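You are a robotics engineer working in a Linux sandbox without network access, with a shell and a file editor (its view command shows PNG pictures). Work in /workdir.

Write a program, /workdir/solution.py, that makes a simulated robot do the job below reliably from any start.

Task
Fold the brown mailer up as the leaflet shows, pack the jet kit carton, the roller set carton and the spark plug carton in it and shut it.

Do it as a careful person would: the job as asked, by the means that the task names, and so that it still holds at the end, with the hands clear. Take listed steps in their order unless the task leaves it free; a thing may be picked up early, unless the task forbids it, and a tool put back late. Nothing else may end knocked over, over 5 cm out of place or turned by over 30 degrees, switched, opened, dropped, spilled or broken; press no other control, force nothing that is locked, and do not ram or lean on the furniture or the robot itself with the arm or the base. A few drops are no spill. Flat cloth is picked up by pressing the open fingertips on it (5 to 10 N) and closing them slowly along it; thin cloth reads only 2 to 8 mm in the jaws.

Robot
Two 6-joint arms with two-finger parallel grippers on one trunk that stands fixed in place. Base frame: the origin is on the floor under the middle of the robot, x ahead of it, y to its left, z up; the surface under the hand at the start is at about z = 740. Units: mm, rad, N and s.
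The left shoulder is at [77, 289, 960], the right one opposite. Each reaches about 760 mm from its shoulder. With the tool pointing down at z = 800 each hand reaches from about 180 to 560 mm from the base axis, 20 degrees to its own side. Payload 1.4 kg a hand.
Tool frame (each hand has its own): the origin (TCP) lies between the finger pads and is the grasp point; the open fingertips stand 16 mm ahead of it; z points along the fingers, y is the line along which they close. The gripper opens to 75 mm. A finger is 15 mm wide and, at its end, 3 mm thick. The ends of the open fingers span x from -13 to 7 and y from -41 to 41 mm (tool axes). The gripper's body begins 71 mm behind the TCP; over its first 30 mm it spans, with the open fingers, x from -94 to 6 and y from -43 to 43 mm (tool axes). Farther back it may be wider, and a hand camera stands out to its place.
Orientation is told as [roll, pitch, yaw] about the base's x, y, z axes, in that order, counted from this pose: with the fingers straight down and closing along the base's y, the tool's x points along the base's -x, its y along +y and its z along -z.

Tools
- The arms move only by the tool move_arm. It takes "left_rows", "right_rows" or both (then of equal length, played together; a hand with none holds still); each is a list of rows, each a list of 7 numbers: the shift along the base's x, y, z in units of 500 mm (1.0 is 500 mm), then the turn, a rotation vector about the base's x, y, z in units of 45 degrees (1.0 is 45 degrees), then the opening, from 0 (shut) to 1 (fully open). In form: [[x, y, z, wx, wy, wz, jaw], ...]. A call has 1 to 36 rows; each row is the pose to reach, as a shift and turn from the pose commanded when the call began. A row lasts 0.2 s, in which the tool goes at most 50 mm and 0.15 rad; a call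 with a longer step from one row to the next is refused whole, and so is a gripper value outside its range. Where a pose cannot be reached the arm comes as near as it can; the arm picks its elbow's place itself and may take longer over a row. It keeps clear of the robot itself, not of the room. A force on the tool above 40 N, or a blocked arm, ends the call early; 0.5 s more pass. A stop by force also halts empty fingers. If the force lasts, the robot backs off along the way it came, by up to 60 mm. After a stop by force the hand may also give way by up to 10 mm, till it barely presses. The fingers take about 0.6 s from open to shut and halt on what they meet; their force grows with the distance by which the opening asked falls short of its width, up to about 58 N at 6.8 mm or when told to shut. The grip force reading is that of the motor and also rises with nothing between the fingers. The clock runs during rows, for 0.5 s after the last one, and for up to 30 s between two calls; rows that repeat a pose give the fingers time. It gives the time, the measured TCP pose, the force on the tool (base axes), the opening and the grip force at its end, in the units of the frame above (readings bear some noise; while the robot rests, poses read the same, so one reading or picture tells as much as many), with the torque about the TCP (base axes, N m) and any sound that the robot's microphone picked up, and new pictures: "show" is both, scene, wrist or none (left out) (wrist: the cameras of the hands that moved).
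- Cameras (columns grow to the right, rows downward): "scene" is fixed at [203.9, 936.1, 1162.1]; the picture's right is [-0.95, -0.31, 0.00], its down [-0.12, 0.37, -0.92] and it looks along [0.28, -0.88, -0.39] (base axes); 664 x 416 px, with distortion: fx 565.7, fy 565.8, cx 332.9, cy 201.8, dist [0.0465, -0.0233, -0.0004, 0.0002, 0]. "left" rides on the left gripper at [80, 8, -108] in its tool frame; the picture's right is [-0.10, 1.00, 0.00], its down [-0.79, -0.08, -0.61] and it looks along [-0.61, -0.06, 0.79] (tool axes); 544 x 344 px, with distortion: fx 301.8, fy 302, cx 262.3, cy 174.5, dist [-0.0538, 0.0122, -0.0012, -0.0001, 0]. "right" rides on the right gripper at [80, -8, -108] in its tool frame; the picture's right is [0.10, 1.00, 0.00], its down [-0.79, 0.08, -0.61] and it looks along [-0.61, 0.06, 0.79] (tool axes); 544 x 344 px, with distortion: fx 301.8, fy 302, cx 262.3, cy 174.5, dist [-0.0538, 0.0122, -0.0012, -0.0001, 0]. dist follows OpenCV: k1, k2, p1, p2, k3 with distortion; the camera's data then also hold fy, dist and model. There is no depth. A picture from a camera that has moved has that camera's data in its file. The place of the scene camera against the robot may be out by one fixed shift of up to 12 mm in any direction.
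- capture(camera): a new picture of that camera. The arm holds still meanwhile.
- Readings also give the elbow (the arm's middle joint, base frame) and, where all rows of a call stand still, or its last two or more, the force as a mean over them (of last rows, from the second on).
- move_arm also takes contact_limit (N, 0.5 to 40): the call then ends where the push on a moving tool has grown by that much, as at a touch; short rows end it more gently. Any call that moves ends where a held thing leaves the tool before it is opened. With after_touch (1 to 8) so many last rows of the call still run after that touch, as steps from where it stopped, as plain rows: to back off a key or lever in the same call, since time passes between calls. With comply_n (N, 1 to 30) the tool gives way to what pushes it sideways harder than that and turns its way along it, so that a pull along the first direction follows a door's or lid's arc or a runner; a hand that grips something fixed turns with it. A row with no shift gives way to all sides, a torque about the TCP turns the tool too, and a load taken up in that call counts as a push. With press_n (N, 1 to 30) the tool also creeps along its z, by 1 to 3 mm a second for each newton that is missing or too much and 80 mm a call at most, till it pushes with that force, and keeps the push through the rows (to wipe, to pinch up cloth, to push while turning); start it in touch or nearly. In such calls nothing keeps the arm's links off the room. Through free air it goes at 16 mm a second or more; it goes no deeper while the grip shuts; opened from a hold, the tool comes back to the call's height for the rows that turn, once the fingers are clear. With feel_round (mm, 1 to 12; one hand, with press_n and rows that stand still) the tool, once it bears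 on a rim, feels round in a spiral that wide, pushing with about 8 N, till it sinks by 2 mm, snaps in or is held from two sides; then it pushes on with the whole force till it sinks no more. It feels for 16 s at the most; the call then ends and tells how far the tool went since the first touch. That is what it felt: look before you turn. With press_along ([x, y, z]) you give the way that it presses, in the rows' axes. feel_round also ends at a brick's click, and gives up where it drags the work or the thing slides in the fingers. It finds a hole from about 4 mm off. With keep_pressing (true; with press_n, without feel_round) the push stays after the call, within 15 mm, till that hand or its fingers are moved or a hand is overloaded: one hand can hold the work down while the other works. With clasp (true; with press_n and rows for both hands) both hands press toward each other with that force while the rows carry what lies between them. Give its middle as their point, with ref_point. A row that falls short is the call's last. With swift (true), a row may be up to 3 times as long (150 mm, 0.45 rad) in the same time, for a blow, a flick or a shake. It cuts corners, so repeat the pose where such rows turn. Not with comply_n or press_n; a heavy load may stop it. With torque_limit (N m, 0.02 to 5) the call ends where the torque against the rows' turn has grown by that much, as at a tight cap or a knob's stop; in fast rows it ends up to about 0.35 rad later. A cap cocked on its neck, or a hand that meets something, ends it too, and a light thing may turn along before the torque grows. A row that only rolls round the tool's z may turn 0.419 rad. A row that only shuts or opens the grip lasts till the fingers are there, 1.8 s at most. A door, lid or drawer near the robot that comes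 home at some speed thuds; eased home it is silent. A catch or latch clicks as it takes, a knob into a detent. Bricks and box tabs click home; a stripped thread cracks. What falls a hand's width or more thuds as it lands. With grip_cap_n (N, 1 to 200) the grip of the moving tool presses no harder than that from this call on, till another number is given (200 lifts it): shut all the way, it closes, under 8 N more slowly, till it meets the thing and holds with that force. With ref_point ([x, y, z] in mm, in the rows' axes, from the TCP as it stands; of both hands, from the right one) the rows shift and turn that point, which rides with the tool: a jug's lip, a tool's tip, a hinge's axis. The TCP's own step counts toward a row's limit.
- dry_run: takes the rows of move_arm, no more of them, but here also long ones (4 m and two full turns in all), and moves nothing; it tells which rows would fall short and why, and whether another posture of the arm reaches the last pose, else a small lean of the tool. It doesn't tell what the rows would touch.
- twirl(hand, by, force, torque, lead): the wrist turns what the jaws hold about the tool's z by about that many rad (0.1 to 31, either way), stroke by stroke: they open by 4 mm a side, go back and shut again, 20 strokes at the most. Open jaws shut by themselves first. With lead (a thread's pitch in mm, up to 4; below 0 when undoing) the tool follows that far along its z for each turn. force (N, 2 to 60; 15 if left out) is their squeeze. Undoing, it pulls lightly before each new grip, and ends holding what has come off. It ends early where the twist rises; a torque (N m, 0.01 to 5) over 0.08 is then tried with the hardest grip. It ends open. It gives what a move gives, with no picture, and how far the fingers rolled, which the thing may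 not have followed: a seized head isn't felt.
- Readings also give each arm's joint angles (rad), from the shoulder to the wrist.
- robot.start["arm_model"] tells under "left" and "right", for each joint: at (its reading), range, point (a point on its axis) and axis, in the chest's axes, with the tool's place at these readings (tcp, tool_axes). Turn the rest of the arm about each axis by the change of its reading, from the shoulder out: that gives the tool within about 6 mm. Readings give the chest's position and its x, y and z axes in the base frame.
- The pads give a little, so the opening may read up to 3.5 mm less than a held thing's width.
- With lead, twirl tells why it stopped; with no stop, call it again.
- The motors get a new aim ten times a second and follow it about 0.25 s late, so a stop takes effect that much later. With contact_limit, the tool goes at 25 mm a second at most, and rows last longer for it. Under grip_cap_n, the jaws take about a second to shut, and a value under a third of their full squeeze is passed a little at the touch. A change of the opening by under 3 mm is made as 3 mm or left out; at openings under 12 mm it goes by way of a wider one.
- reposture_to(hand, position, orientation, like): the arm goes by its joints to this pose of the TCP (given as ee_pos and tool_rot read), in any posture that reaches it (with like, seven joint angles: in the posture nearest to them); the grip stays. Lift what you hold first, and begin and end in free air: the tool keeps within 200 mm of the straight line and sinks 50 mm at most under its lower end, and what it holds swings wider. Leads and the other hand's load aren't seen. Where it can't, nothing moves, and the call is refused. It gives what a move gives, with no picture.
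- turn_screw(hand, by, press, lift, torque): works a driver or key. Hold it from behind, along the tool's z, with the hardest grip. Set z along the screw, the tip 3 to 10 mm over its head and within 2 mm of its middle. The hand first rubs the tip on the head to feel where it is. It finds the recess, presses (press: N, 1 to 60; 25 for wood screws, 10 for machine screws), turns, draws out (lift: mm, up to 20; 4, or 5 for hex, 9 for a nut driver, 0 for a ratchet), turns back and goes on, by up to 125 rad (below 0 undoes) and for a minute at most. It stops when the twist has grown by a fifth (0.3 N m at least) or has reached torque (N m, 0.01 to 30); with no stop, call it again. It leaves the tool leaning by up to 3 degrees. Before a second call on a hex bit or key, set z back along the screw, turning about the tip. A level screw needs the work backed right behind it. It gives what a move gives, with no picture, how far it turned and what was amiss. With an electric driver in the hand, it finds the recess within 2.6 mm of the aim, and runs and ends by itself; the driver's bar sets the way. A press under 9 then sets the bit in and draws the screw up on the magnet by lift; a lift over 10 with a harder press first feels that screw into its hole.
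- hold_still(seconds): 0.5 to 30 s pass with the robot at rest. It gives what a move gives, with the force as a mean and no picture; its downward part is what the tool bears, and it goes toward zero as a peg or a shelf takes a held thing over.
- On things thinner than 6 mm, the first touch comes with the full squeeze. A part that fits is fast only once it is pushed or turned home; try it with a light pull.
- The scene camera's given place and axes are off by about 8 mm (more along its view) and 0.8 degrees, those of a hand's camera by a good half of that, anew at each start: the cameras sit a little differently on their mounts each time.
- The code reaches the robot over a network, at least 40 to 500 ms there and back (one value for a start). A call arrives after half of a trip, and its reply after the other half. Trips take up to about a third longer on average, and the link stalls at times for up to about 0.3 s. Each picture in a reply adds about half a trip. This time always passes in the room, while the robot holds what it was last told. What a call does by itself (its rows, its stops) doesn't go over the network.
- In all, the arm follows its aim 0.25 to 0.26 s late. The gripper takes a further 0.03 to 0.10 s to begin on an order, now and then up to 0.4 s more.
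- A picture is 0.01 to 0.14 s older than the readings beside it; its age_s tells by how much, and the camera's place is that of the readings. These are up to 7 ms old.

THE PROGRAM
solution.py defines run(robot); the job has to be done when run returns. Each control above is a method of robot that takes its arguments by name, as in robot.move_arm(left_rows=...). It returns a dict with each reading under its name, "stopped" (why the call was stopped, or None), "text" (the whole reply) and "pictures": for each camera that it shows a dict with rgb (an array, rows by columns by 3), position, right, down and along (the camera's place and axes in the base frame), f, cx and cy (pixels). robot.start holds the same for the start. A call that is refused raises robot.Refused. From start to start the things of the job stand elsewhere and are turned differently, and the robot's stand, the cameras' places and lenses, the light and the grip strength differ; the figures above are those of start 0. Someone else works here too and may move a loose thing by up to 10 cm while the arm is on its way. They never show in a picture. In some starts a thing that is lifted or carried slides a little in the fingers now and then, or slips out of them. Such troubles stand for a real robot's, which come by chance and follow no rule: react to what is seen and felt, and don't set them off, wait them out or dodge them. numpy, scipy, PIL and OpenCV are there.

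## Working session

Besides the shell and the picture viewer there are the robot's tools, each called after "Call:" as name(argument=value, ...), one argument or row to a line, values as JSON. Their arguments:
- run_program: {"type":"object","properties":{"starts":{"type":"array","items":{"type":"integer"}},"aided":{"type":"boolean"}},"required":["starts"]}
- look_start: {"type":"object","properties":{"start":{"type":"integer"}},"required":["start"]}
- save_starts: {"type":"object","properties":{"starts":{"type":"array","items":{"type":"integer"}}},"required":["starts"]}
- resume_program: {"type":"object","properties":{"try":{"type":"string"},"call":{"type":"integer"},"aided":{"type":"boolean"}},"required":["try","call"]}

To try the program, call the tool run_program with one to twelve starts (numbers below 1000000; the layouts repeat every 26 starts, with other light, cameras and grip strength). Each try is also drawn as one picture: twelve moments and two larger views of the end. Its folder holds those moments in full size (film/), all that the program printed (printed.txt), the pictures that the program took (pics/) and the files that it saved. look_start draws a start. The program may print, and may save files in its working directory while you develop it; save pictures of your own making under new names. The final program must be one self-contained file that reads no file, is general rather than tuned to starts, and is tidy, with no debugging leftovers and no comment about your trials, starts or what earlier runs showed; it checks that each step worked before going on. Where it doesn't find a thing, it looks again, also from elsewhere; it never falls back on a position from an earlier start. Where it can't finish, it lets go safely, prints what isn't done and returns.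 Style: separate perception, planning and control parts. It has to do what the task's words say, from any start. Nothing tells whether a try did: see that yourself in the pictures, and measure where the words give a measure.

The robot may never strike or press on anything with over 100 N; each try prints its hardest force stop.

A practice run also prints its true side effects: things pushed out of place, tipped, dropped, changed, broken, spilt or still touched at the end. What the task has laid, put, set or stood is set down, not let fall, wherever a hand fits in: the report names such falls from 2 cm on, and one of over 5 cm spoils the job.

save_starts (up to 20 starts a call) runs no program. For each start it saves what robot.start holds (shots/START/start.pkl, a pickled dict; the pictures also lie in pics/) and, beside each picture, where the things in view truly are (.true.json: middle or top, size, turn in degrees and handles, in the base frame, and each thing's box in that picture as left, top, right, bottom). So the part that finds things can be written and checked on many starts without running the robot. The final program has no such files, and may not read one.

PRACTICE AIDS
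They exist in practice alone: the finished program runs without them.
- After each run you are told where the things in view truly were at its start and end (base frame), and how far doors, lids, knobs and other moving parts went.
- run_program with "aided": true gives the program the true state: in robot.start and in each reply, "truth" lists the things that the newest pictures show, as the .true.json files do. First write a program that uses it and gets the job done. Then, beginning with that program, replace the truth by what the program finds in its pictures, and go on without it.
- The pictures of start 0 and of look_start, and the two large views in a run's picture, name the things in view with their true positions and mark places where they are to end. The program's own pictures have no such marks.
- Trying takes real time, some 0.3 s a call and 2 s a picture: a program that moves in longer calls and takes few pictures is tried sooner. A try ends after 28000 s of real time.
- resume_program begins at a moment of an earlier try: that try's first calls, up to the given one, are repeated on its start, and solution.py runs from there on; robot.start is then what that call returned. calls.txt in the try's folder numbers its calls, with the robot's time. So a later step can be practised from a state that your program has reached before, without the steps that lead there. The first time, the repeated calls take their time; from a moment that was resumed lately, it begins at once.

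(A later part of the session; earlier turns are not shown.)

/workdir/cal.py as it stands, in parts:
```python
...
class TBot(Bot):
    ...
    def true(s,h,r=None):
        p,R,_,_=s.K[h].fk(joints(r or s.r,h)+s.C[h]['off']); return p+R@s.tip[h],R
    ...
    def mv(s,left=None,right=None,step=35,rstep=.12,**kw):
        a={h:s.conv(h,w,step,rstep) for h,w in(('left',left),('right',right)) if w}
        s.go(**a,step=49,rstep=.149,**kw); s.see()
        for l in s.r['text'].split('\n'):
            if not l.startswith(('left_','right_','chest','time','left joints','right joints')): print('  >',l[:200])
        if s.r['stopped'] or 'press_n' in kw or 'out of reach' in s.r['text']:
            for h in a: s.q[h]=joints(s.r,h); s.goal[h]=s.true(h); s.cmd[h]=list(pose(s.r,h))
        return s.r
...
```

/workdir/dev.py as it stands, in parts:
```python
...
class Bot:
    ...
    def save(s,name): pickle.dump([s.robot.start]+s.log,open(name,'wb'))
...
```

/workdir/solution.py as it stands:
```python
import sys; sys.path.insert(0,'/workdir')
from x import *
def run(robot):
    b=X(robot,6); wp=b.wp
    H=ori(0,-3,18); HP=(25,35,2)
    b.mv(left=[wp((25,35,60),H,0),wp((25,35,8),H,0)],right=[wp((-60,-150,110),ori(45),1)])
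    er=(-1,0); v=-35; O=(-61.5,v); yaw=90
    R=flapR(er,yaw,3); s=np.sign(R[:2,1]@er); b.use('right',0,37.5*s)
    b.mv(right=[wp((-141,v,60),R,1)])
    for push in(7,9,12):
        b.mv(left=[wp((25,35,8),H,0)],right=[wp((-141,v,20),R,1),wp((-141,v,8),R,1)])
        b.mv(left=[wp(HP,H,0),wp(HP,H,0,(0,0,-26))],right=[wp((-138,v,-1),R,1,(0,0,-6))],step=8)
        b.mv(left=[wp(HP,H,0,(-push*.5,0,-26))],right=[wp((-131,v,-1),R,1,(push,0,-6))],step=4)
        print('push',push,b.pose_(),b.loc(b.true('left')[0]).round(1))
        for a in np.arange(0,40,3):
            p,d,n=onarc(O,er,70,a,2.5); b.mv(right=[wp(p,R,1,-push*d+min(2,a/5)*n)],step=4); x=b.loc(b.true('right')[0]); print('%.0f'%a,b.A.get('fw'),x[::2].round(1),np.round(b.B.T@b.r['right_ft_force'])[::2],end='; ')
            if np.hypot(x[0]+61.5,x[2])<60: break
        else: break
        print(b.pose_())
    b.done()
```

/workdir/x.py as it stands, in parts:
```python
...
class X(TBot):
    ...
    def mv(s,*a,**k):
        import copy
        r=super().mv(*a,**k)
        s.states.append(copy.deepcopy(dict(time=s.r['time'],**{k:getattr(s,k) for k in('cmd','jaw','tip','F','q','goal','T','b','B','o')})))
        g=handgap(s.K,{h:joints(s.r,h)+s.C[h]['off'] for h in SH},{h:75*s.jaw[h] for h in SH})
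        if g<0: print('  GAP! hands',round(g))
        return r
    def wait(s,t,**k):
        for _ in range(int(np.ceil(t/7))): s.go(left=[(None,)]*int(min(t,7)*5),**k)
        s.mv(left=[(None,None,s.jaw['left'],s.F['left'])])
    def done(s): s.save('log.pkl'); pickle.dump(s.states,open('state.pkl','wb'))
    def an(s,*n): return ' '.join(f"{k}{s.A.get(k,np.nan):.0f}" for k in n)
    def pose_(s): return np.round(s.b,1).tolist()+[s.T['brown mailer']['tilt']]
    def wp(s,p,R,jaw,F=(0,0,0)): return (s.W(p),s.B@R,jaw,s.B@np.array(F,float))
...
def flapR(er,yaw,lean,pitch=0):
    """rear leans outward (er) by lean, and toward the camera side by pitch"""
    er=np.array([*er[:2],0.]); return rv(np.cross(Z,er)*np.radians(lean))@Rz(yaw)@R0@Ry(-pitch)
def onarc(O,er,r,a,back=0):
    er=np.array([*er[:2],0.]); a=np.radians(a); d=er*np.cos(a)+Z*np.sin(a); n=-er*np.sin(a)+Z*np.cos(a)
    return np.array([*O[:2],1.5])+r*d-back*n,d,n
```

Call:
resume_program(
  try="runs/014_start6",
  call=10,
  aided=true,
)

```text
start 6: the program ran to its end; ended at 47 s after 19 calls; force stops 0; side effects: spares box is still touched; spares box front is still touched; picture: runs/023_start6/film.png
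truly, at the start (base frame, mm): brown mailer middle [373.0, 85.0, 741.0], turned -98.0 degrees; jet kit carton middle [424.0, 412.0, 748.0], turned 46.0 degrees; brown mailer inside top [377.0, 85.0, 743.0], turned -98.0 degrees; roller set carton middle [499.0, -298.0, 749.0], turned 95.0 degrees; spark plug carton middle [353.0, -313.0, 750.0], turned 102.0 degrees; brown mailer right inner wall middle [344.0, -132.0, 741.0], turned to 0.0 degrees (shut 90.0, open 0.0); brown mailer front wall middle [276.0, 98.0, 741.0], turned to 0.0 degrees (shut 90.0, open 0.0); brown mailer right wall top middle [349.0, -93.0, 741.0], turned to 0.0 degrees (shut 90.0, open 0.0); brown mailer right outer wall middle [355.0, -53.0, 741.0], turned to 0.0 degrees (shut 90.0, open 0.0); brown mailer right front ear middle [260.0, -28.0, 741.0], turned to -0.0 degrees (shut 90.0, open 0.0); brown mailer left front ear middle [295.0, 225.0, 741.0], turned to -0.0 degrees (shut 90.0, open 0.0); brown mailer left outer wall middle [392.0, 224.0, 741.0], turned to 0.0 degrees (shut 90.0, open 0.0); brown mailer right back ear middle [452.0, -54.0, 741.0], turned to 0.0 degrees (shut 90.0, open 0.0); brown mailer back wall middle [471.0, 72.0, 741.0], turned to -0.0 degrees (shut 90.0, open 0.0); brown mailer left wall top middle [397.0, 264.0, 741.0], turned to 0.0 degrees (shut 90.0, open 0.0); brown mailer left back ear middle [486.0, 199.0, 741.0], turned to 0.0 degrees (shut 90.0, open 0.0)
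truly, at the end (base frame, mm): brown mailer middle [393.0, 31.0, 741.0], turned -85.0 degrees; jet kit carton middle [424.0, 412.0, 748.0], turned 46.0 degrees; brown mailer inside top [397.0, 32.0, 743.0], turned -85.0 degrees; roller set carton middle [499.0, -298.0, 749.0], turned 95.0 degrees; spark plug carton middle [353.0, -313.0, 750.0], turned 102.0 degrees; brown mailer front wall middle [296.0, 23.0, 741.0], turned to -0.0 degrees (shut 90.0, open 0.0); brown mailer back wall middle [491.0, 40.0, 741.0], turned to 0.0 degrees (shut 90.0, open 0.0); brown mailer right front ear middle [308.0, -104.0, 742.0], turned to 0.0 degrees (shut 90.0, open 0.0); brown mailer left outer wall middle [381.0, 171.0, 742.0], turned to 0.0 degrees (shut 90.0, open 0.0); brown mailer left back ear middle [478.0, 167.0, 742.0], turned to 0.0 degrees (shut 90.0, open 0.0); brown mailer left wall top middle [377.0, 211.0, 742.0], turned to 0.1 degrees (shut 90.0, open 0.0); brown mailer left front ear middle [286.0, 150.0, 742.0], turned to 0.0 degrees (shut 90.0, open 0.0); brown mailer right outer wall middle [406.0, -108.0, 741.0], turned to -0.0 degrees (shut 90.0, open 0.0); brown mailer right wall top middle [409.0, -148.0, 742.0], turned to 0.1 degrees (shut 90.0, open 0.0); brown mailer left inner wall middle [374.0, 250.0, 742.0], turned to -0.0 degrees (shut 90.0, open 0.0); brown mailer lid middle [587.0, 49.0, 741.0], turned to -0.0 degrees (shut 90.0, open 0.0)
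truly, parts that move: brown mailer right inner wall turns from 90 (shut) to 0 (open) degrees: 0 at the start, 0 to 0 on the way, -0 at the end; brown mailer front wall turns from 90 (shut) to 0 (open) degrees: 0 at the start, 0 to 0 on the way, -0 at the end; brown mailer right wall top turns from 90 (shut) to 0 (open) degrees: 0 at the start, 0 to 0.1 on the way, 0.1 at the end; brown mailer right outer wall turns from 90 (shut) to 0 (open) degrees: 0 at the start, 0 to 0 on the way, -0 at the end; brown mailer right front ear turns from 90 (shut) to 0 (open) degrees: -0 at the start, -0 to -0 on the way, 0 at the end; brown mailer left front ear turns from 90 (shut) to 0 (open) degrees: -0 at the start, -0 to -0 on the way, 0 at the end; brown mailer left outer wall turns from 90 (shut) to 0 (open) degrees: 0 at the start, 0 to 0 on the way, 0 at the end; brown mailer right back ear turns from 90 (shut) to 0 (open) degrees: 0 at the start, 0 to 0 on the way, 0 at the end
8 41.4 -2.1]
  > right hand out of reach, approached as far as the arm can: row 1 (row 1: the arm would meet the other arm; short by 22.0 mm and 0.087 rad)
0 0.0 [-129.1   -1.5] [-6.  2.];   > right hand out of reach, approached as far as the arm can: row 1 (row 1: the arm would meet the other arm; short by 25.0 mm and 0.087 rad)
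3 -0.0 [-129.1   -1.5] [-6.  3.];   > right hand out of reach, approached as far as the arm can: row 1 (row 1: the arm would meet the other arm; short by 25.0 mm and 0.087 rad)
6 -0.0 [-129.1   -1.5] [-6.  2.];   > right hand out of reach, approached as far as the arm can: row 1 (row 1: the arm would meet the other arm; short by 24.0 mm and 0.087 rad)
9 -0.0 [-129.1   -1.5] [-6.  2.];   > right hand out of reach, approached as far as the arm can: row 1 (row 1: the arm would meet the other arm; short by 26.0 mm and 0.087 rad)
12 -0.0 [-129.1   -1.5] [-6.  3.];   > right hand out of reach, approached as far as the arm can: row 1 (row 1: the arm would meet the other arm; short by 25.0 mm and 0.087 rad)
15 -0.0 [-129.1   -1.5] [-6.  3.];   > right hand out of reach, approached as far as the arm can: row 1 (row 1: the arm would meet the other arm; short by 25.0 mm and 0.087 rad)
18 -0.0 [-129.1   -1.5] [-6.  3.];   > right hand out of reach, approached as far as the arm can: row 1 (row 1: the arm would meet the other arm; short by 26.0 mm and 0.087 rad)
21 -0.0 [-129.1   -1.5] [-6.  2.];   > right hand out of reach, approached as far as the arm can: row 1 (row 1: the arm would meet the other arm; short by 26.0 mm and 0.087 rad)
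24 -0.0 [-129.1   -1.5] [-7.  3.];   > right hand out of reach, approached as far as the arm can: row 1 (row 1: the arm would meet the other arm; short by 25.0 mm and 0.087 rad)
27 -0.0 [-129.1   -1.5] [-6.  3.];   > right hand out of reach, approached as far as the arm can: row 1 (row 1: the arm would meet the other arm; short by 25.0 mm and 0.087 rad)
30 -0.0 [-129.1   -1.5] [-7.  2.];   > right hand out of reach, approached as far as the arm can: row 1 (row 1: the arm would meet the other arm; short by 23.0 mm and 0.087 rad)
33 -0.0 [-129.1   -1.5] [-6.  3.];   > right hand out of reach, approached as far as the arm can: row 1 (row 1: the arm would meet the other arm; short by 24.0 mm and 0.087 rad)
36 -0.0 [-129.1   -1.5] [-6.  4.];   > right hand out of reach, approached as far as the arm can: row 1 (row 1: the arm would meet the other arm; short by 24.0 mm and 0.087 rad)
39 -0.0 [-129.1   -1.5] [-6.  4.];
```

```bash
cd /workdir
sed -i "s/if g<0: print/if g<(8 if type(s.robot).__name__=='Mock' else 0): print/" x.py
python3 - <<'EOF'
s=open('cal.py').read()
s=s.replace("print('  >',l[:200])","s.nw=getattr(s,'nw',0)+1; s.nw<4 and print('  >',l[:200])")
open('cal.py','w').write(s)
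EOF
sed -i 's/H=ori(0,-3,18)/H=ori(0,0,26)/; s/(25,35,/(25,45,/g; s/v=-35/v=-45/' solution.py; sed -i "s/if np.hypot(x\[0\]+61.5,x\[2\])<60: break/if (np.hypot(x[0]+61.5,x[2])<60 and a>3): break/" solution.py;  python3 mock.py 014_start6 10
```

```text
mock ok 20 calls
```

Call:
resume_program(
  try="runs/014_start6",
  call=10,
  aided=true,
)

```text
start 6: the program ran to its end; ended at 63 s after 25 calls; force stops 0; side effects: spares box is still touched; picture: runs/024_start6/film.png
truly, at the start (base frame, mm): brown mailer middle [373.0, 85.0, 741.0], turned -98.0 degrees; jet kit carton middle [424.0, 412.0, 748.0], turned 46.0 degrees; brown mailer inside top [377.0, 85.0, 743.0], turned -98.0 degrees; roller set carton middle [499.0, -298.0, 749.0], turned 95.0 degrees; spark plug carton middle [353.0, -313.0, 750.0], turned 102.0 degrees; brown mailer right inner wall middle [344.0, -132.0, 741.0], turned to 0.0 degrees (shut 90.0, open 0.0); brown mailer front wall middle [276.0, 98.0, 741.0], turned to 0.0 degrees (shut 90.0, open 0.0); brown mailer right wall top middle [349.0, -93.0, 741.0], turned to 0.0 degrees (shut 90.0, open 0.0); brown mailer right outer wall middle [355.0, -53.0, 741.0], turned to 0.0 degrees (shut 90.0, open 0.0); brown mailer right front ear middle [260.0, -28.0, 741.0], turned to -0.0 degrees (shut 90.0, open 0.0); brown mailer left front ear middle [295.0, 225.0, 741.0], turned to -0.0 degrees (shut 90.0, open 0.0); brown mailer left outer wall middle [392.0, 224.0, 741.0], turned to 0.0 degrees (shut 90.0, open 0.0); brown mailer right back ear middle [452.0, -54.0, 741.0], turned to 0.0 degrees (shut 90.0, open 0.0); brown mailer back wall middle [471.0, 72.0, 741.0], turned to -0.0 degrees (shut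 90.0, open 0.0); brown mailer left wall top middle [397.0, 264.0, 741.0], turned to 0.0 degrees (shut 90.0, open 0.0); brown mailer left back ear middle [486.0, 199.0, 741.0], turned to 0.0 degrees (shut 90.0, open 0.0)
truly, at the end (base frame, mm): brown mailer middle [428.0, 41.0, 741.0], turned -68.0 degrees; jet kit carton middle [424.0, 412.0, 748.0], turned 46.0 degrees; brown mailer inside top [431.0, 43.0, 743.0], turned -68.0 degrees; spark plug carton middle [353.0, -313.0, 750.0], turned 102.0 degrees; brown mailer left outer wall middle [374.0, 171.0, 742.0], turned to 0.0 degrees (shut 90.0, open 0.0); brown mailer back wall middle [518.0, 79.0, 742.0], turned to 0.0 degrees (shut 90.0, open 0.0); brown mailer left back ear middle [468.0, 196.0, 742.0], turned to 0.1 degrees (shut 90.0, open 0.0); brown mailer front wall middle [337.0, 4.0, 742.0], turned to 0.6 degrees (shut 90.0, open 0.0); brown mailer left wall top middle [359.0, 208.0, 742.0], turned to 0.1 degrees (shut 90.0, open 0.0); brown mailer right outer wall middle [481.0, -88.0, 742.0], turned to 0.0 degrees (shut 90.0, open 0.0); brown mailer left front ear middle [290.0, 123.0, 742.0], turned to 0.0 degrees (shut 90.0, open 0.0); brown mailer right front ear middle [387.0, -114.0, 742.0], turned to 0.0 degrees (shut 90.0, open 0.0); brown mailer right back ear middle [566.0, -40.0, 742.0], turned to 0.1 degrees (shut 90.0, open 0.0); brown mailer left inner wall middle [344.0, 244.0, 742.0], turned to -0.0 degrees (shut 90.0, open 0.0); brown mailer right wall top middle [496.0, -125.0, 742.0], turned to 0.1 degrees (shut 90.0, open 0.0); brown mailer lid middle [607.0, 115.0, 742.0], turned to -0.0 degrees (shut 90.0, open 0.0)
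truly, parts that move: brown mailer right inner wall turns from 90 (shut) to 0 (open) degrees: 0 at the start, 0 to 0 on the way, -0 at the end; brown mailer front wall turns from 90 (shut) to 0 (open) degrees: 0 at the start, 0 to 11.7 on the way, 0.6 at the end; brown mailer right wall top turns from 90 (shut) to 0 (open) degrees: 0 at the start, 0 to 0.1 on the way, 0.1 at the end; brown mailer right outer wall turns from 90 (shut) to 0 (open) degrees: 0 at the start, 0 to 0 on the way, 0 at the end; brown mailer right front ear turns from 90 (shut) to 0 (open) degrees: -0 at the start, -0 to -0 on the way, 0 at the end; brown mailer left front ear turns from 90 (shut) to 0 (open) degrees: -0 at the start, -0 to -0 on the way, 0 at the end; brown mailer left outer wall turns from 90 (shut) to 0 (open) degrees: 0 at the start, 0 to 0 on the way, 0 at the end; brown mailer right back ear turns from 90 (shut) to 0 (open) degrees: 0 at the start, 0 to 0.1 on the way, 0.1 at the end
push 7 [394.0, 31.0, 5.1, 0] [18.  52.6 -1.8]
0 2.0 [-128.8    1.3] [-7. -0.]; 3 2.7 [-129.2    2.5] [-8. -1.]; 6 6.0 [-128.8    6.6] [-8. -4.]; 9 8.3 [-127.9    9.6] [-6. -2.]; 12 10.5 [-127.3   12.1] [-6. -2.]; 15 11.7 [-127.1   14.1] [-5. -3.]; 18 0.0 [-92.5  24.7] [-2. -1.]; [396.0, 31.0, 6.2, 0]
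push 9 [396.0, 32.0, 7.0, 0] [21.  51.9 -2.4]
0 1.0 [-129.    -0.4] [-10.  -1.]; 3 2.5 [-128.8    1.8] [-4. -3.]; 6 4.5 [-128.5    4.6] [-8. -2.]; 9 0.0 [-85.9  19.3] [-1. -1.]; [405.0, 33.0, 10.9, 0]
push 12 [412.0, 35.0, 14.2, 0] [15.8 52.8 -3. ]
0 2.3 [-128.7    1.9] [-14.  -1.]; 3 0.6 [-79.9  13.3] [ 1. -2.]; 6 0.6 [-32.2  34.6] [ 1. -1.]; [428.0, 41.0, 22.2, 0]
```

```bash
cd /workdir
cat > solution.py <<'EOF'
import sys; sys.path.insert(0,'/workdir')
from x import *
def run(robot):
    b=X(robot,6); wp=b.wp
    H=ori(-25,-8,28); hu,hv=95,15; HP=(hu,hv,2)
    b.mv(left=[wp((hu,hv,60),H,0),wp((hu,hv,8),H,0)],right=[wp((-60,-150,110),ori(45),1)])
    er=(-1,0); v=-35; O=(61.5,v); yaw=90; push=5.5
    R=flapR(er,yaw,3); s=np.sign(R[:2,1]@er); b.use('right',0,37.5*s)
    b.mv(right=[wp((-141,v,60),R,1),wp((-141,v,8),R,1)])
    b.mv(left=[wp(HP,H,0),wp(HP,H,0,(0,0,-18))],right=[wp((-138,v,-1),R,1,(0,0,-6))],step=8)
    b.mv(left=[wp(HP,H,0,(-push*.6,0,-18))],right=[wp((-131,v,-1),R,1,(push,0,-6))],step=4)
    Bo=b.B.copy(),b.o.copy(); wp=lambda p,R,j,F=(0,0,0):(Bo[1]+Bo[0]@np.array(p,float),Bo[0]@R,j,Bo[0]@np.array(F,float)); loc=lambda h:Bo[0].T@(b.true(h)[0]-Bo[1])
    a0=0
    for a1 in(4,8,12,15,18,21,25,30,35):
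        W=[]
        for a in np.linspace(a0,a1,5):
            p,d,n=onarc(O,er,193,a,2.5); W.append(wp(p,R,1,-min(push,push*20/max(a,1))*d+min(1,a/10)*n))
        a0=a1; b.mv(right=W,step=4,show='both' if a1==35 else 'none'); x=loc('right'); print(a1,b.an('fw','bw','l'),b.pose_()[3],x[::2].round(1),np.round(b.B.T@b.r['right_ft_force'])[::2])
        if np.hypot(x[0]-61.5,x[2])<180: break
    b.wait(6); print(b.an('fw','bw','l'))
    for a1 in(28,21,14,7):
        p,d,n=onarc(O,er,193,a1,2.5); b.mv(right=[wp(p,R,1,-4*d)],step=4); x=loc('right'); print(a1,b.an('fw','bw','l'),x[::2].round(1),np.round(b.B.T@b.r['right_ft_force'])[::2])
    b.mv(right=[wp((-160,v,30),R,1)],step=8); b.wait(1,show='both'); print(b.an('fw','bw','l'),b.pose_())
    b.mv(left=[wp((hu,hv,80),H,0)],step=8); b.wait(1,show='both'); print(b.an('fw','bw','l'),b.pose_())
    b.done()
EOF
python3 mock.py 014_start6 10
```

```text
mock ok 17 calls
```

Call:
resume_program(
  try="runs/014_start6",
  call=10,
  aided=true,
)

```text
start 6: the program ran to its end; ended at 68 s after 22 calls; force stops 0; side effects: none; picture: runs/025_start6/film.png
truly, at the start (base frame, mm): brown mailer middle [373.0, 85.0, 741.0], turned -98.0 degrees; jet kit carton middle [424.0, 412.0, 748.0], turned 46.0 degrees; brown mailer inside top [377.0, 85.0, 743.0], turned -98.0 degrees; roller set carton middle [499.0, -298.0, 749.0], turned 95.0 degrees; spark plug carton middle [353.0, -313.0, 750.0], turned 102.0 degrees; brown mailer right inner wall middle [344.0, -132.0, 741.0], turned to 0.0 degrees (shut 90.0, open 0.0); brown mailer front wall middle [276.0, 98.0, 741.0], turned to 0.0 degrees (shut 90.0, open 0.0); brown mailer right wall top middle [349.0, -93.0, 741.0], turned to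 0.0 degrees (shut 90.0, open 0.0); brown mailer right outer wall middle [355.0, -53.0, 741.0], turned to 0.0 degrees (shut 90.0, open 0.0); brown mailer right front ear middle [260.0, -28.0, 741.0], turned to -0.0 degrees (shut 90.0, open 0.0); brown mailer left front ear middle [295.0, 225.0, 741.0], turned to -0.0 degrees (shut 90.0, open 0.0); brown mailer left outer wall middle [392.0, 224.0, 741.0], turned to 0.0 degrees (shut 90.0, open 0.0); brown mailer right back ear middle [452.0, -54.0, 741.0], turned to 0.0 degrees (shut 90.0, open 0.0); brown mailer back wall middle [471.0, 72.0, 741.0], turned to -0.0 degrees (shut 90.0, open 0.0); brown mailer left wall top middle [397.0, 264.0, 741.0], turned to 0.0 degrees (shut 90.0, open 0.0); brown mailer left back ear middle [486.0, 199.0, 741.0], turned to 0.0 degrees (shut 90.0, open 0.0)
truly, at the end (base frame, mm): brown mailer middle [368.0, 37.0, 742.0], turned -83.0 degrees; jet kit carton middle [424.0, 412.0, 748.0], turned 46.0 degrees; brown mailer inside top [372.0, 38.0, 743.0], turned -83.0 degrees; roller set carton middle [499.0, -298.0, 749.0], turned 95.0 degrees; spark plug carton middle [353.0, -313.0, 750.0], turned 102.0 degrees; brown mailer front wall middle [271.0, 26.0, 742.0], turned to -0.6 degrees (shut 90.0, open 0.0); brown mailer back wall middle [466.0, 49.0, 742.0], turned to 0.3 degrees (shut 90.0, open 0.0); brown mailer right front ear middle [287.0, -101.0, 742.0], turned to 0.0 degrees (shut 90.0, open 0.0); brown mailer lid middle [561.0, 60.0, 742.0], turned to 0.0 degrees (shut 90.0, open 0.0); brown mailer left back ear middle [449.0, 175.0, 742.0], turned to 0.0 degrees (shut 90.0, open 0.0); brown mailer right outer wall middle [384.0, -102.0, 742.0], turned to 0.0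 degrees (shut 90.0, open 0.0); brown mailer left lid wing middle [547.0, 178.0, 742.0], turned to 0.0 degrees (shut 90.0, open 0.0); brown mailer right back ear middle [479.0, -78.0, 742.0], turned to 0.0 degrees (shut 90.0, open 0.0); brown mailer left front ear middle [257.0, 153.0, 742.0], turned to 0.0 degrees (shut 90.0, open 0.0); brown mailer right wall top middle [389.0, -142.0, 742.0], turned to 0.0 degrees (shut 90.0, open 0.0); brown mailer right lid wing middle [575.0, -59.0, 742.0], turned to 0.0 degrees (shut 90.0, open 0.0)
truly, parts that move: brown mailer right inner wall turns from 90 (shut) to 0 (open) degrees: 0 at the start, 0 to 0 on the way, -0 at the end; brown mailer front wall turns from 90 (shut) to 0 (open) degrees: 0 at the start, -0.6 to 6.3 on the way, -0.6 at the end; brown mailer right wall top turns from 90 (shut) to 0 (open) degrees: 0 at the start, 0 to 0.1 on the way, 0 at the end; brown mailer right outer wall turns from 90 (shut) to 0 (open) degrees: 0 at the start, 0 to 1.5 on the way, 0 at the end; brown mailer right front ear turns from 90 (shut) to 0 (open) degrees: -0 at the start, -0 to -0 on the way, 0 at the end; brown mailer left front ear turns from 90 (shut) to 0 (open) degrees: -0 at the start, -0 to -0 on the way, 0 at the end; brown mailer left outer wall turns from 90 (shut) to 0 (open) degrees: 0 at the start, 0 to 1.7 on the way, 0.1 at the end; brown mailer right back ear turns from 90 (shut) to 0 (open) degrees: 0 at the start, 0 to 0 on the way, 0 at the end
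4 fw1 bw3 l0 3 [-129.1   10.9] [-5. -0.]
8 fw3 bw7 l0 7 [-127.2   24.8] [-4. -1.]
12 fw4 bw10 l0 10 [-124.9   38. ] [-4. -2.]
15 fw5 bw12 l0 12 [-122.6   47.4] [-4. -1.]
18 fw6 bw14 l0 15 [-120.    55.9] [-5. -1.]
21 fw-1 bw0 l0 0 [-97.8  65.6] [-0. -1.]
fw-1 bw0 l0
28 fw-1 bw0 l0 [-88.6  89.2] [ 1. -1.]
21 fw-1 bw0 l0 [-95.   72.9] [0. 1.]
14 fw-1 bw0 l0 [-100.2   50.4] [1. 1.]
7 fw-1 bw0 l0 [-102.9   29.6] [1. 0.]
fw-1 bw0 l0 [393.0, 31.0, 5.0, 0]
fw-1 bw0 l0 [368.0, 37.0, 6.9, 0]
```

```bash
cd /workdir
cat > solution.py <<'EOF'
import sys; sys.path.insert(0,'/workdir')
from x import *
def run(robot):
    b=X(robot,6); wp=b.wp
    H=ori(0,0,42); hu,hv=35,45; HP=(hu,hv,2)
    b.mv(left=[wp((hu,hv,60),H,0),wp((hu,hv,8),H,0)],right=[wp((-60,-150,110),ori(45),1)])
    er=(-1,0); v=-40; O=(-61.5,v); yaw=90
    R=flapR(er,yaw,3); s=np.sign(R[:2,1]@er); b.use('right',0,37.5*s)
    b.mv(right=[wp((-141,v,60),R,1)])
    for push in(5.5,7):
        b.mv(left=[wp(HP,H,0),wp((hu,hv,8),H,0)],right=[wp((-141,v,20),R,1),wp((-141,v,8),R,1)])
        b.mv(left=[wp(HP,H,0),wp(HP,H,0,(0,0,-20))],right=[wp((-138,v,-1),R,1,(0,0,-6))],step=8)
        b.mv(left=[wp(HP,H,0,(-push*.5,0,-20))],right=[wp((-131,v,-1),R,1,(push,0,-6))],step=4)
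        print('push',push,b.pose_(),b.loc(b.true('left')[0]).round(1))
        for a in np.arange(0,34,3):
            p,d,n=onarc(O,er,70,a,2.5); b.mv(right=[wp(p,flapR(er,yaw,3-a*.8),1,-push*d+min(2.5,a/5)*n)],step=4); x,Q=b.true('right'); x=b.loc(x); print('%.0f'%a,b.A.get('fw'),x[::2].round(1),round(np.degrees((b.B.T@Q)[0,2])),end='; ')
            if (np.hypot(x[0]+61.5,x[2])<60 and a>3): break
        else: break
        print(b.pose_())
    b.done()
EOF
python3 mock.py 014_start6 10
```

```text
mock ok 14 calls
```

Call:
resume_program(
  try="runs/014_start6",
  call=10,
  aided=true,
)

```text
start 6: the program ran to its end; ended at 47 s after 15 calls; force stops 0; side effects: spares box is still touched; picture: runs/026_start6/film.png
truly, at the start (base frame, mm): brown mailer middle [373.0, 85.0, 741.0], turned -98.0 degrees; jet kit carton middle [424.0, 412.0, 748.0], turned 46.0 degrees; brown mailer inside top [377.0, 85.0, 743.0], turned -98.0 degrees; roller set carton middle [499.0, -298.0, 749.0], turned 95.0 degrees; spark plug carton middle [353.0, -313.0, 750.0], turned 102.0 degrees; brown mailer right inner wall middle [344.0, -132.0, 741.0], turned to 0.0 degrees (shut 90.0, open 0.0); brown mailer front wall middle [276.0, 98.0, 741.0], turned to 0.0 degrees (shut 90.0, open 0.0); brown mailer right wall top middle [349.0, -93.0, 741.0], turned to 0.0 degrees (shut 90.0, open 0.0); brown mailer right outer wall middle [355.0, -53.0, 741.0], turned to 0.0 degrees (shut 90.0, open 0.0); brown mailer right front ear middle [260.0, -28.0, 741.0], turned to -0.0 degrees (shut 90.0, open 0.0); brown mailer left front ear middle [295.0, 225.0, 741.0], turned to -0.0 degrees (shut 90.0, open 0.0); brown mailer left outer wall middle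 [392.0, 224.0, 741.0], turned to 0.0 degrees (shut 90.0, open 0.0); brown mailer right back ear middle [452.0, -54.0, 741.0], turned to 0.0 degrees (shut 90.0, open 0.0); brown mailer back wall middle [471.0, 72.0, 741.0], turned to -0.0 degrees (shut 90.0, open 0.0); brown mailer left wall top middle [397.0, 264.0, 741.0], turned to 0.0 degrees (shut 90.0, open 0.0); brown mailer left back ear middle [486.0, 199.0, 741.0], turned to 0.0 degrees (shut 90.0, open 0.0)
truly, at the end (base frame, mm): brown mailer middle [405.0, 31.0, 741.0], turned -79.0 degrees; jet kit carton middle [424.0, 412.0, 748.0], turned 46.0 degrees; brown mailer inside top [409.0, 32.0, 743.0], turned -79.0 degrees; spark plug carton middle [353.0, -313.0, 750.0], turned 102.0 degrees; brown mailer front wall middle [309.0, 12.0, 742.0], turned to 0.1 degrees (shut 90.0, open 0.0); brown mailer left outer wall middle [378.0, 169.0, 742.0], turned to 0.0 degrees (shut 90.0, open 0.0); brown mailer back wall middle [502.0, 50.0, 742.0], turned to 0.0 degrees (shut 90.0, open 0.0); brown mailer left back ear middle [476.0, 175.0, 742.0], turned to 0.0 degrees (shut 90.0, open 0.0); brown mailer right front ear middle [335.0, -113.0, 742.0], turned to 0.0 degrees (shut 90.0, open 0.0); brown mailer left wall top middle [371.0, 208.0, 742.0], turned to 0.1 degrees (shut 90.0, open 0.0); brown mailer right outer wall middle [432.0, -106.0, 742.0], turned to 0.0 degrees (shut 90.0, open 0.0); brown mailer left front ear middle [286.0, 138.0, 742.0], turned to 0.0 degrees (shut 90.0, open 0.0); brown mailer left inner wall middle [363.0, 246.0, 742.0], turned to -0.0 degrees (shut 90.0, open 0.0); brown mailer right wall top middle [440.0, -145.0, 742.0], turned to 0.1 degrees (shut 90.0, open 0.0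); brown mailer left lid wing middle [573.0, 186.0, 742.0], turned to 0.0 degrees (shut 90.0, open 0.0); brown mailer lid middle [596.0, 69.0, 742.0], turned to -0.0 degrees (shut 90.0, open 0.0)
truly, parts that move: brown mailer right inner wall turns from 90 (shut) to 0 (open) degrees: 0 at the start, 0 to 0 on the way, -0 at the end; brown mailer front wall turns from 90 (shut) to 0 (open) degrees: 0 at the start, 0 to 8.2 on the way, 0.1 at the end; brown mailer right wall top turns from 90 (shut) to 0 (open) degrees: 0 at the start, 0 to 0.1 on the way, 0.1 at the end; brown mailer right outer wall turns from 90 (shut) to 0 (open) degrees: 0 at the start, 0 to 0 on the way, 0 at the end; brown mailer right front ear turns from 90 (shut) to 0 (open) degrees: -0 at the start, -0 to -0 on the way, 0 at the end; brown mailer left front ear turns from 90 (shut) to 0 (open) degrees: -0 at the start, -0 to -0 on the way, 0 at the end; brown mailer left outer wall turns from 90 (shut) to 0 (open) degrees: 0 at the start, 0 to 0 on the way, 0 at the end; brown mailer right back ear turns from 90 (shut) to 0 (open) degrees: 0 at the start, 0 to 0 on the way, 0 at the end
push 5.5 [395.0, 32.0, 5.9, 0] [31.  49.3 -1.3]
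0 1.3 [-130.4    0.4] 4; 3 5.6 [-129.5    5.9] 1; 6 8.2 [-129.6    8.8] -1; 9 0.1 [-108.6   12.8] 1; [397.0, 31.0, 6.8, 0]
push 7 [398.0, 31.0, 7.8, 0] [30.4 51.  -1.5]
0 1.3 [-129.3    0.3] 4; 3 5.5 [-128.5    5.6] 2; 6 0.1 [-108.7    8.6] 4; [405.0, 31.0, 11.1, 0]
```

```bash
cd /workdir
cat > solution.py <<'EOF'
import sys; sys.path.insert(0,'/workdir')
from x import *
def run(robot):
    b=X(robot,6); wp=b.wp; rg=np.random.default_rng(1); D=[]
    H=ori(0,0,36); hu,hv=28,28; HP=(hu,hv,2)
    b.mv(left=[wp((hu,hv,60),H,0),wp((hu,hv,8),H,0)],right=[wp((-60,-150,110),ori(45),1)])
    er=(-1,0); yaw=90; v=-28; O=(-61.5,v)
    R=flapR(er,yaw,8); s=np.sign(R[:2,1]@er); b.use('right',0,37.5*s)
    b.mv(right=[wp((-141,v,60),R,1)])
    for i in range(70 if type(robot).__name__!='Mock' else 10):
        lean=rg.choice([2.5,5]); push=rg.choice([4,5.5,7]); press=rg.choice([6,14,24]); co=rg.choice([0,1]); pitch=rg.choice([-12,0,12])
        b.use('right',6*np.sign(pitch),37.5*s); R=flapR(er,yaw,lean,pitch); p0=b.pose_()
        b.mv(left=[wp(HP,H,0),wp((hu,hv,7),H,0)],right=[wp((-141,v,20),R,1),wp((-141,v,9),R,1)],step=10)
        b.mv(left=[wp(HP,H,0),wp(HP,H,0,(0,0,-24))],right=[wp((-139,v,-1),R,1,(0,0,-5))],step=8)
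        b.mv(left=[wp(HP,H,0,(-push*.6,0,-24))],right=[wp((-131,v,-1),R,1,(push,0,-5)),wp((-131,v,-1),R,1,(push,0,-5)),wp((-131,v,-1),R,1,(push,0,-press)),wp((-131,v,-1),R,1,(push,0,-press))],step=4)
        x0=b.loc(b.true('right')[0]); best=0; zb=0; ok=0
        for a in np.arange(0,26,2.):
            p,d,n=onarc(O,er,70,a,2.5); b.mv(right=[wp(p,flapR(er,yaw,lean-co*a*.7,pitch),1,-push*d)],step=4); x=b.loc(b.true('right')[0]); f=b.A.get('fw',0)
            if a==0: f0=f
            if f>best: best=f; zb=x[2]
            if np.hypot(x[0]+61.5,x[2])<62: break
            if f>10.3: ok=1; break
        b.mv(left=[wp(HP,H,0,(0,0,-24))],right=[wp((-141,v,x[2]+6),R,1)])
        D.append((lean,push,press,co,pitch,x0[0],x0[2],f0,best,zb-72*np.sin(np.radians(best)),ok,b.A.get('fw',0),np.linalg.norm(np.subtract(b.pose_(),p0)[:2])))
        if b.b[0]>435 or b.A.get('fw',0)>2: break
    np.save('D.npy',D)
    b.done()
EOF
python3 mock.py 014_start6 10
```

```text
  GAP! hands 3
  GAP! hands 3
  GAP! hands 2
  GAP! hands 3
mock ok 52 calls
```

```bash
cd /workdir && ls && cat solution.py
```

```text
__pycache__
cal.py
dev.py
film.py
geo.py
mock.py
pics
plot.py
runs
shots
solution.py
start0
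tmp
vis.py
x.py
import sys; sys.path.insert(0,'/workdir')
from x import *
def run(robot):
    b=X(robot,6); wp=b.wp; rg=np.random.default_rng(1); D=[]
    H=ori(0,0,36); hu,hv=28,28; HP=(hu,hv,2)
    b.mv(left=[wp((hu,hv,60),H,0),wp((hu,hv,8),H,0)],right=[wp((-60,-150,110),ori(45),1)])
    er=(-1,0); yaw=90; v=-28; O=(-61.5,v)
    R=flapR(er,yaw,8); s=np.sign(R[:2,1]@er); b.use('right',0,37.5*s)
    b.mv(right=[wp((-141,v,60),R,1)])
    for i in range(70 if type(robot).__name__!='Mock' else 10):
        lean=rg.choice([2.5,5]); push=rg.choice([4,5.5,7]); press=rg.choice([6,14,24]); co=rg.choice([0,1]); pitch=rg.choice([-12,0,12])
        b.use('right',6*np.sign(pitch),37.5*s); R=flapR(er,yaw,lean,pitch); p0=b.pose_()
        b.mv(left=[wp(HP,H,0),wp((hu,hv,7),H,0)],right=[wp((-141,v,20),R,1),wp((-141,v,9),R,1)],step=10)
        b.mv(left=[wp(HP,H,0),wp(HP,H,0,(0,0,-24))],right=[wp((-139,v,-1),R,1,(0,0,-5))],step=8)
        b.mv(left=[wp(HP,H,0,(-push*.6,0,-24))],right=[wp((-131,v,-1),R,1,(push,0,-5)),wp((-131,v,-1),R,1,(push,0,-5)),wp((-131,v,-1),R,1,(push,0,-press)),wp((-131,v,-1),R,1,(push,0,-press))],step=4)
        x0=b.loc(b.true('right')[0]); best=0; zb=0; ok=0
        for a in np.arange(0,26,2.):
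            p,d,n=onarc(O,er,70,a,2.5); b.mv(right=[wp(p,flapR(er,yaw,lean-co*a*.7,pitch),1,-push*d)],step=4); x=b.loc(b.true('right')[0]); f=b.A.get('fw',0)
            if a==0: f0=f
            if f>best: best=f; zb=x[2]
            if np.hypot(x[0]+61.5,x[2])<62: break
            if f>10.3: ok=1; break
        b.mv(left=[wp(HP,H,0,(0,0,-24))],right=[wp((-141,v,x[2]+6),R,1)])
        D.append((lean,push,press,co,pitch,x0[0],x0[2],f0,best,zb-72*np.sin(np.radians(best)),ok,b.A.get('fw',0),np.linalg.norm(np.subtract(b.pose_(),p0)[:2])))
        if b.b[0]>435 or b.A.get('fw',0)>2: break
    np.save('D.npy',D)
    b.done()
```

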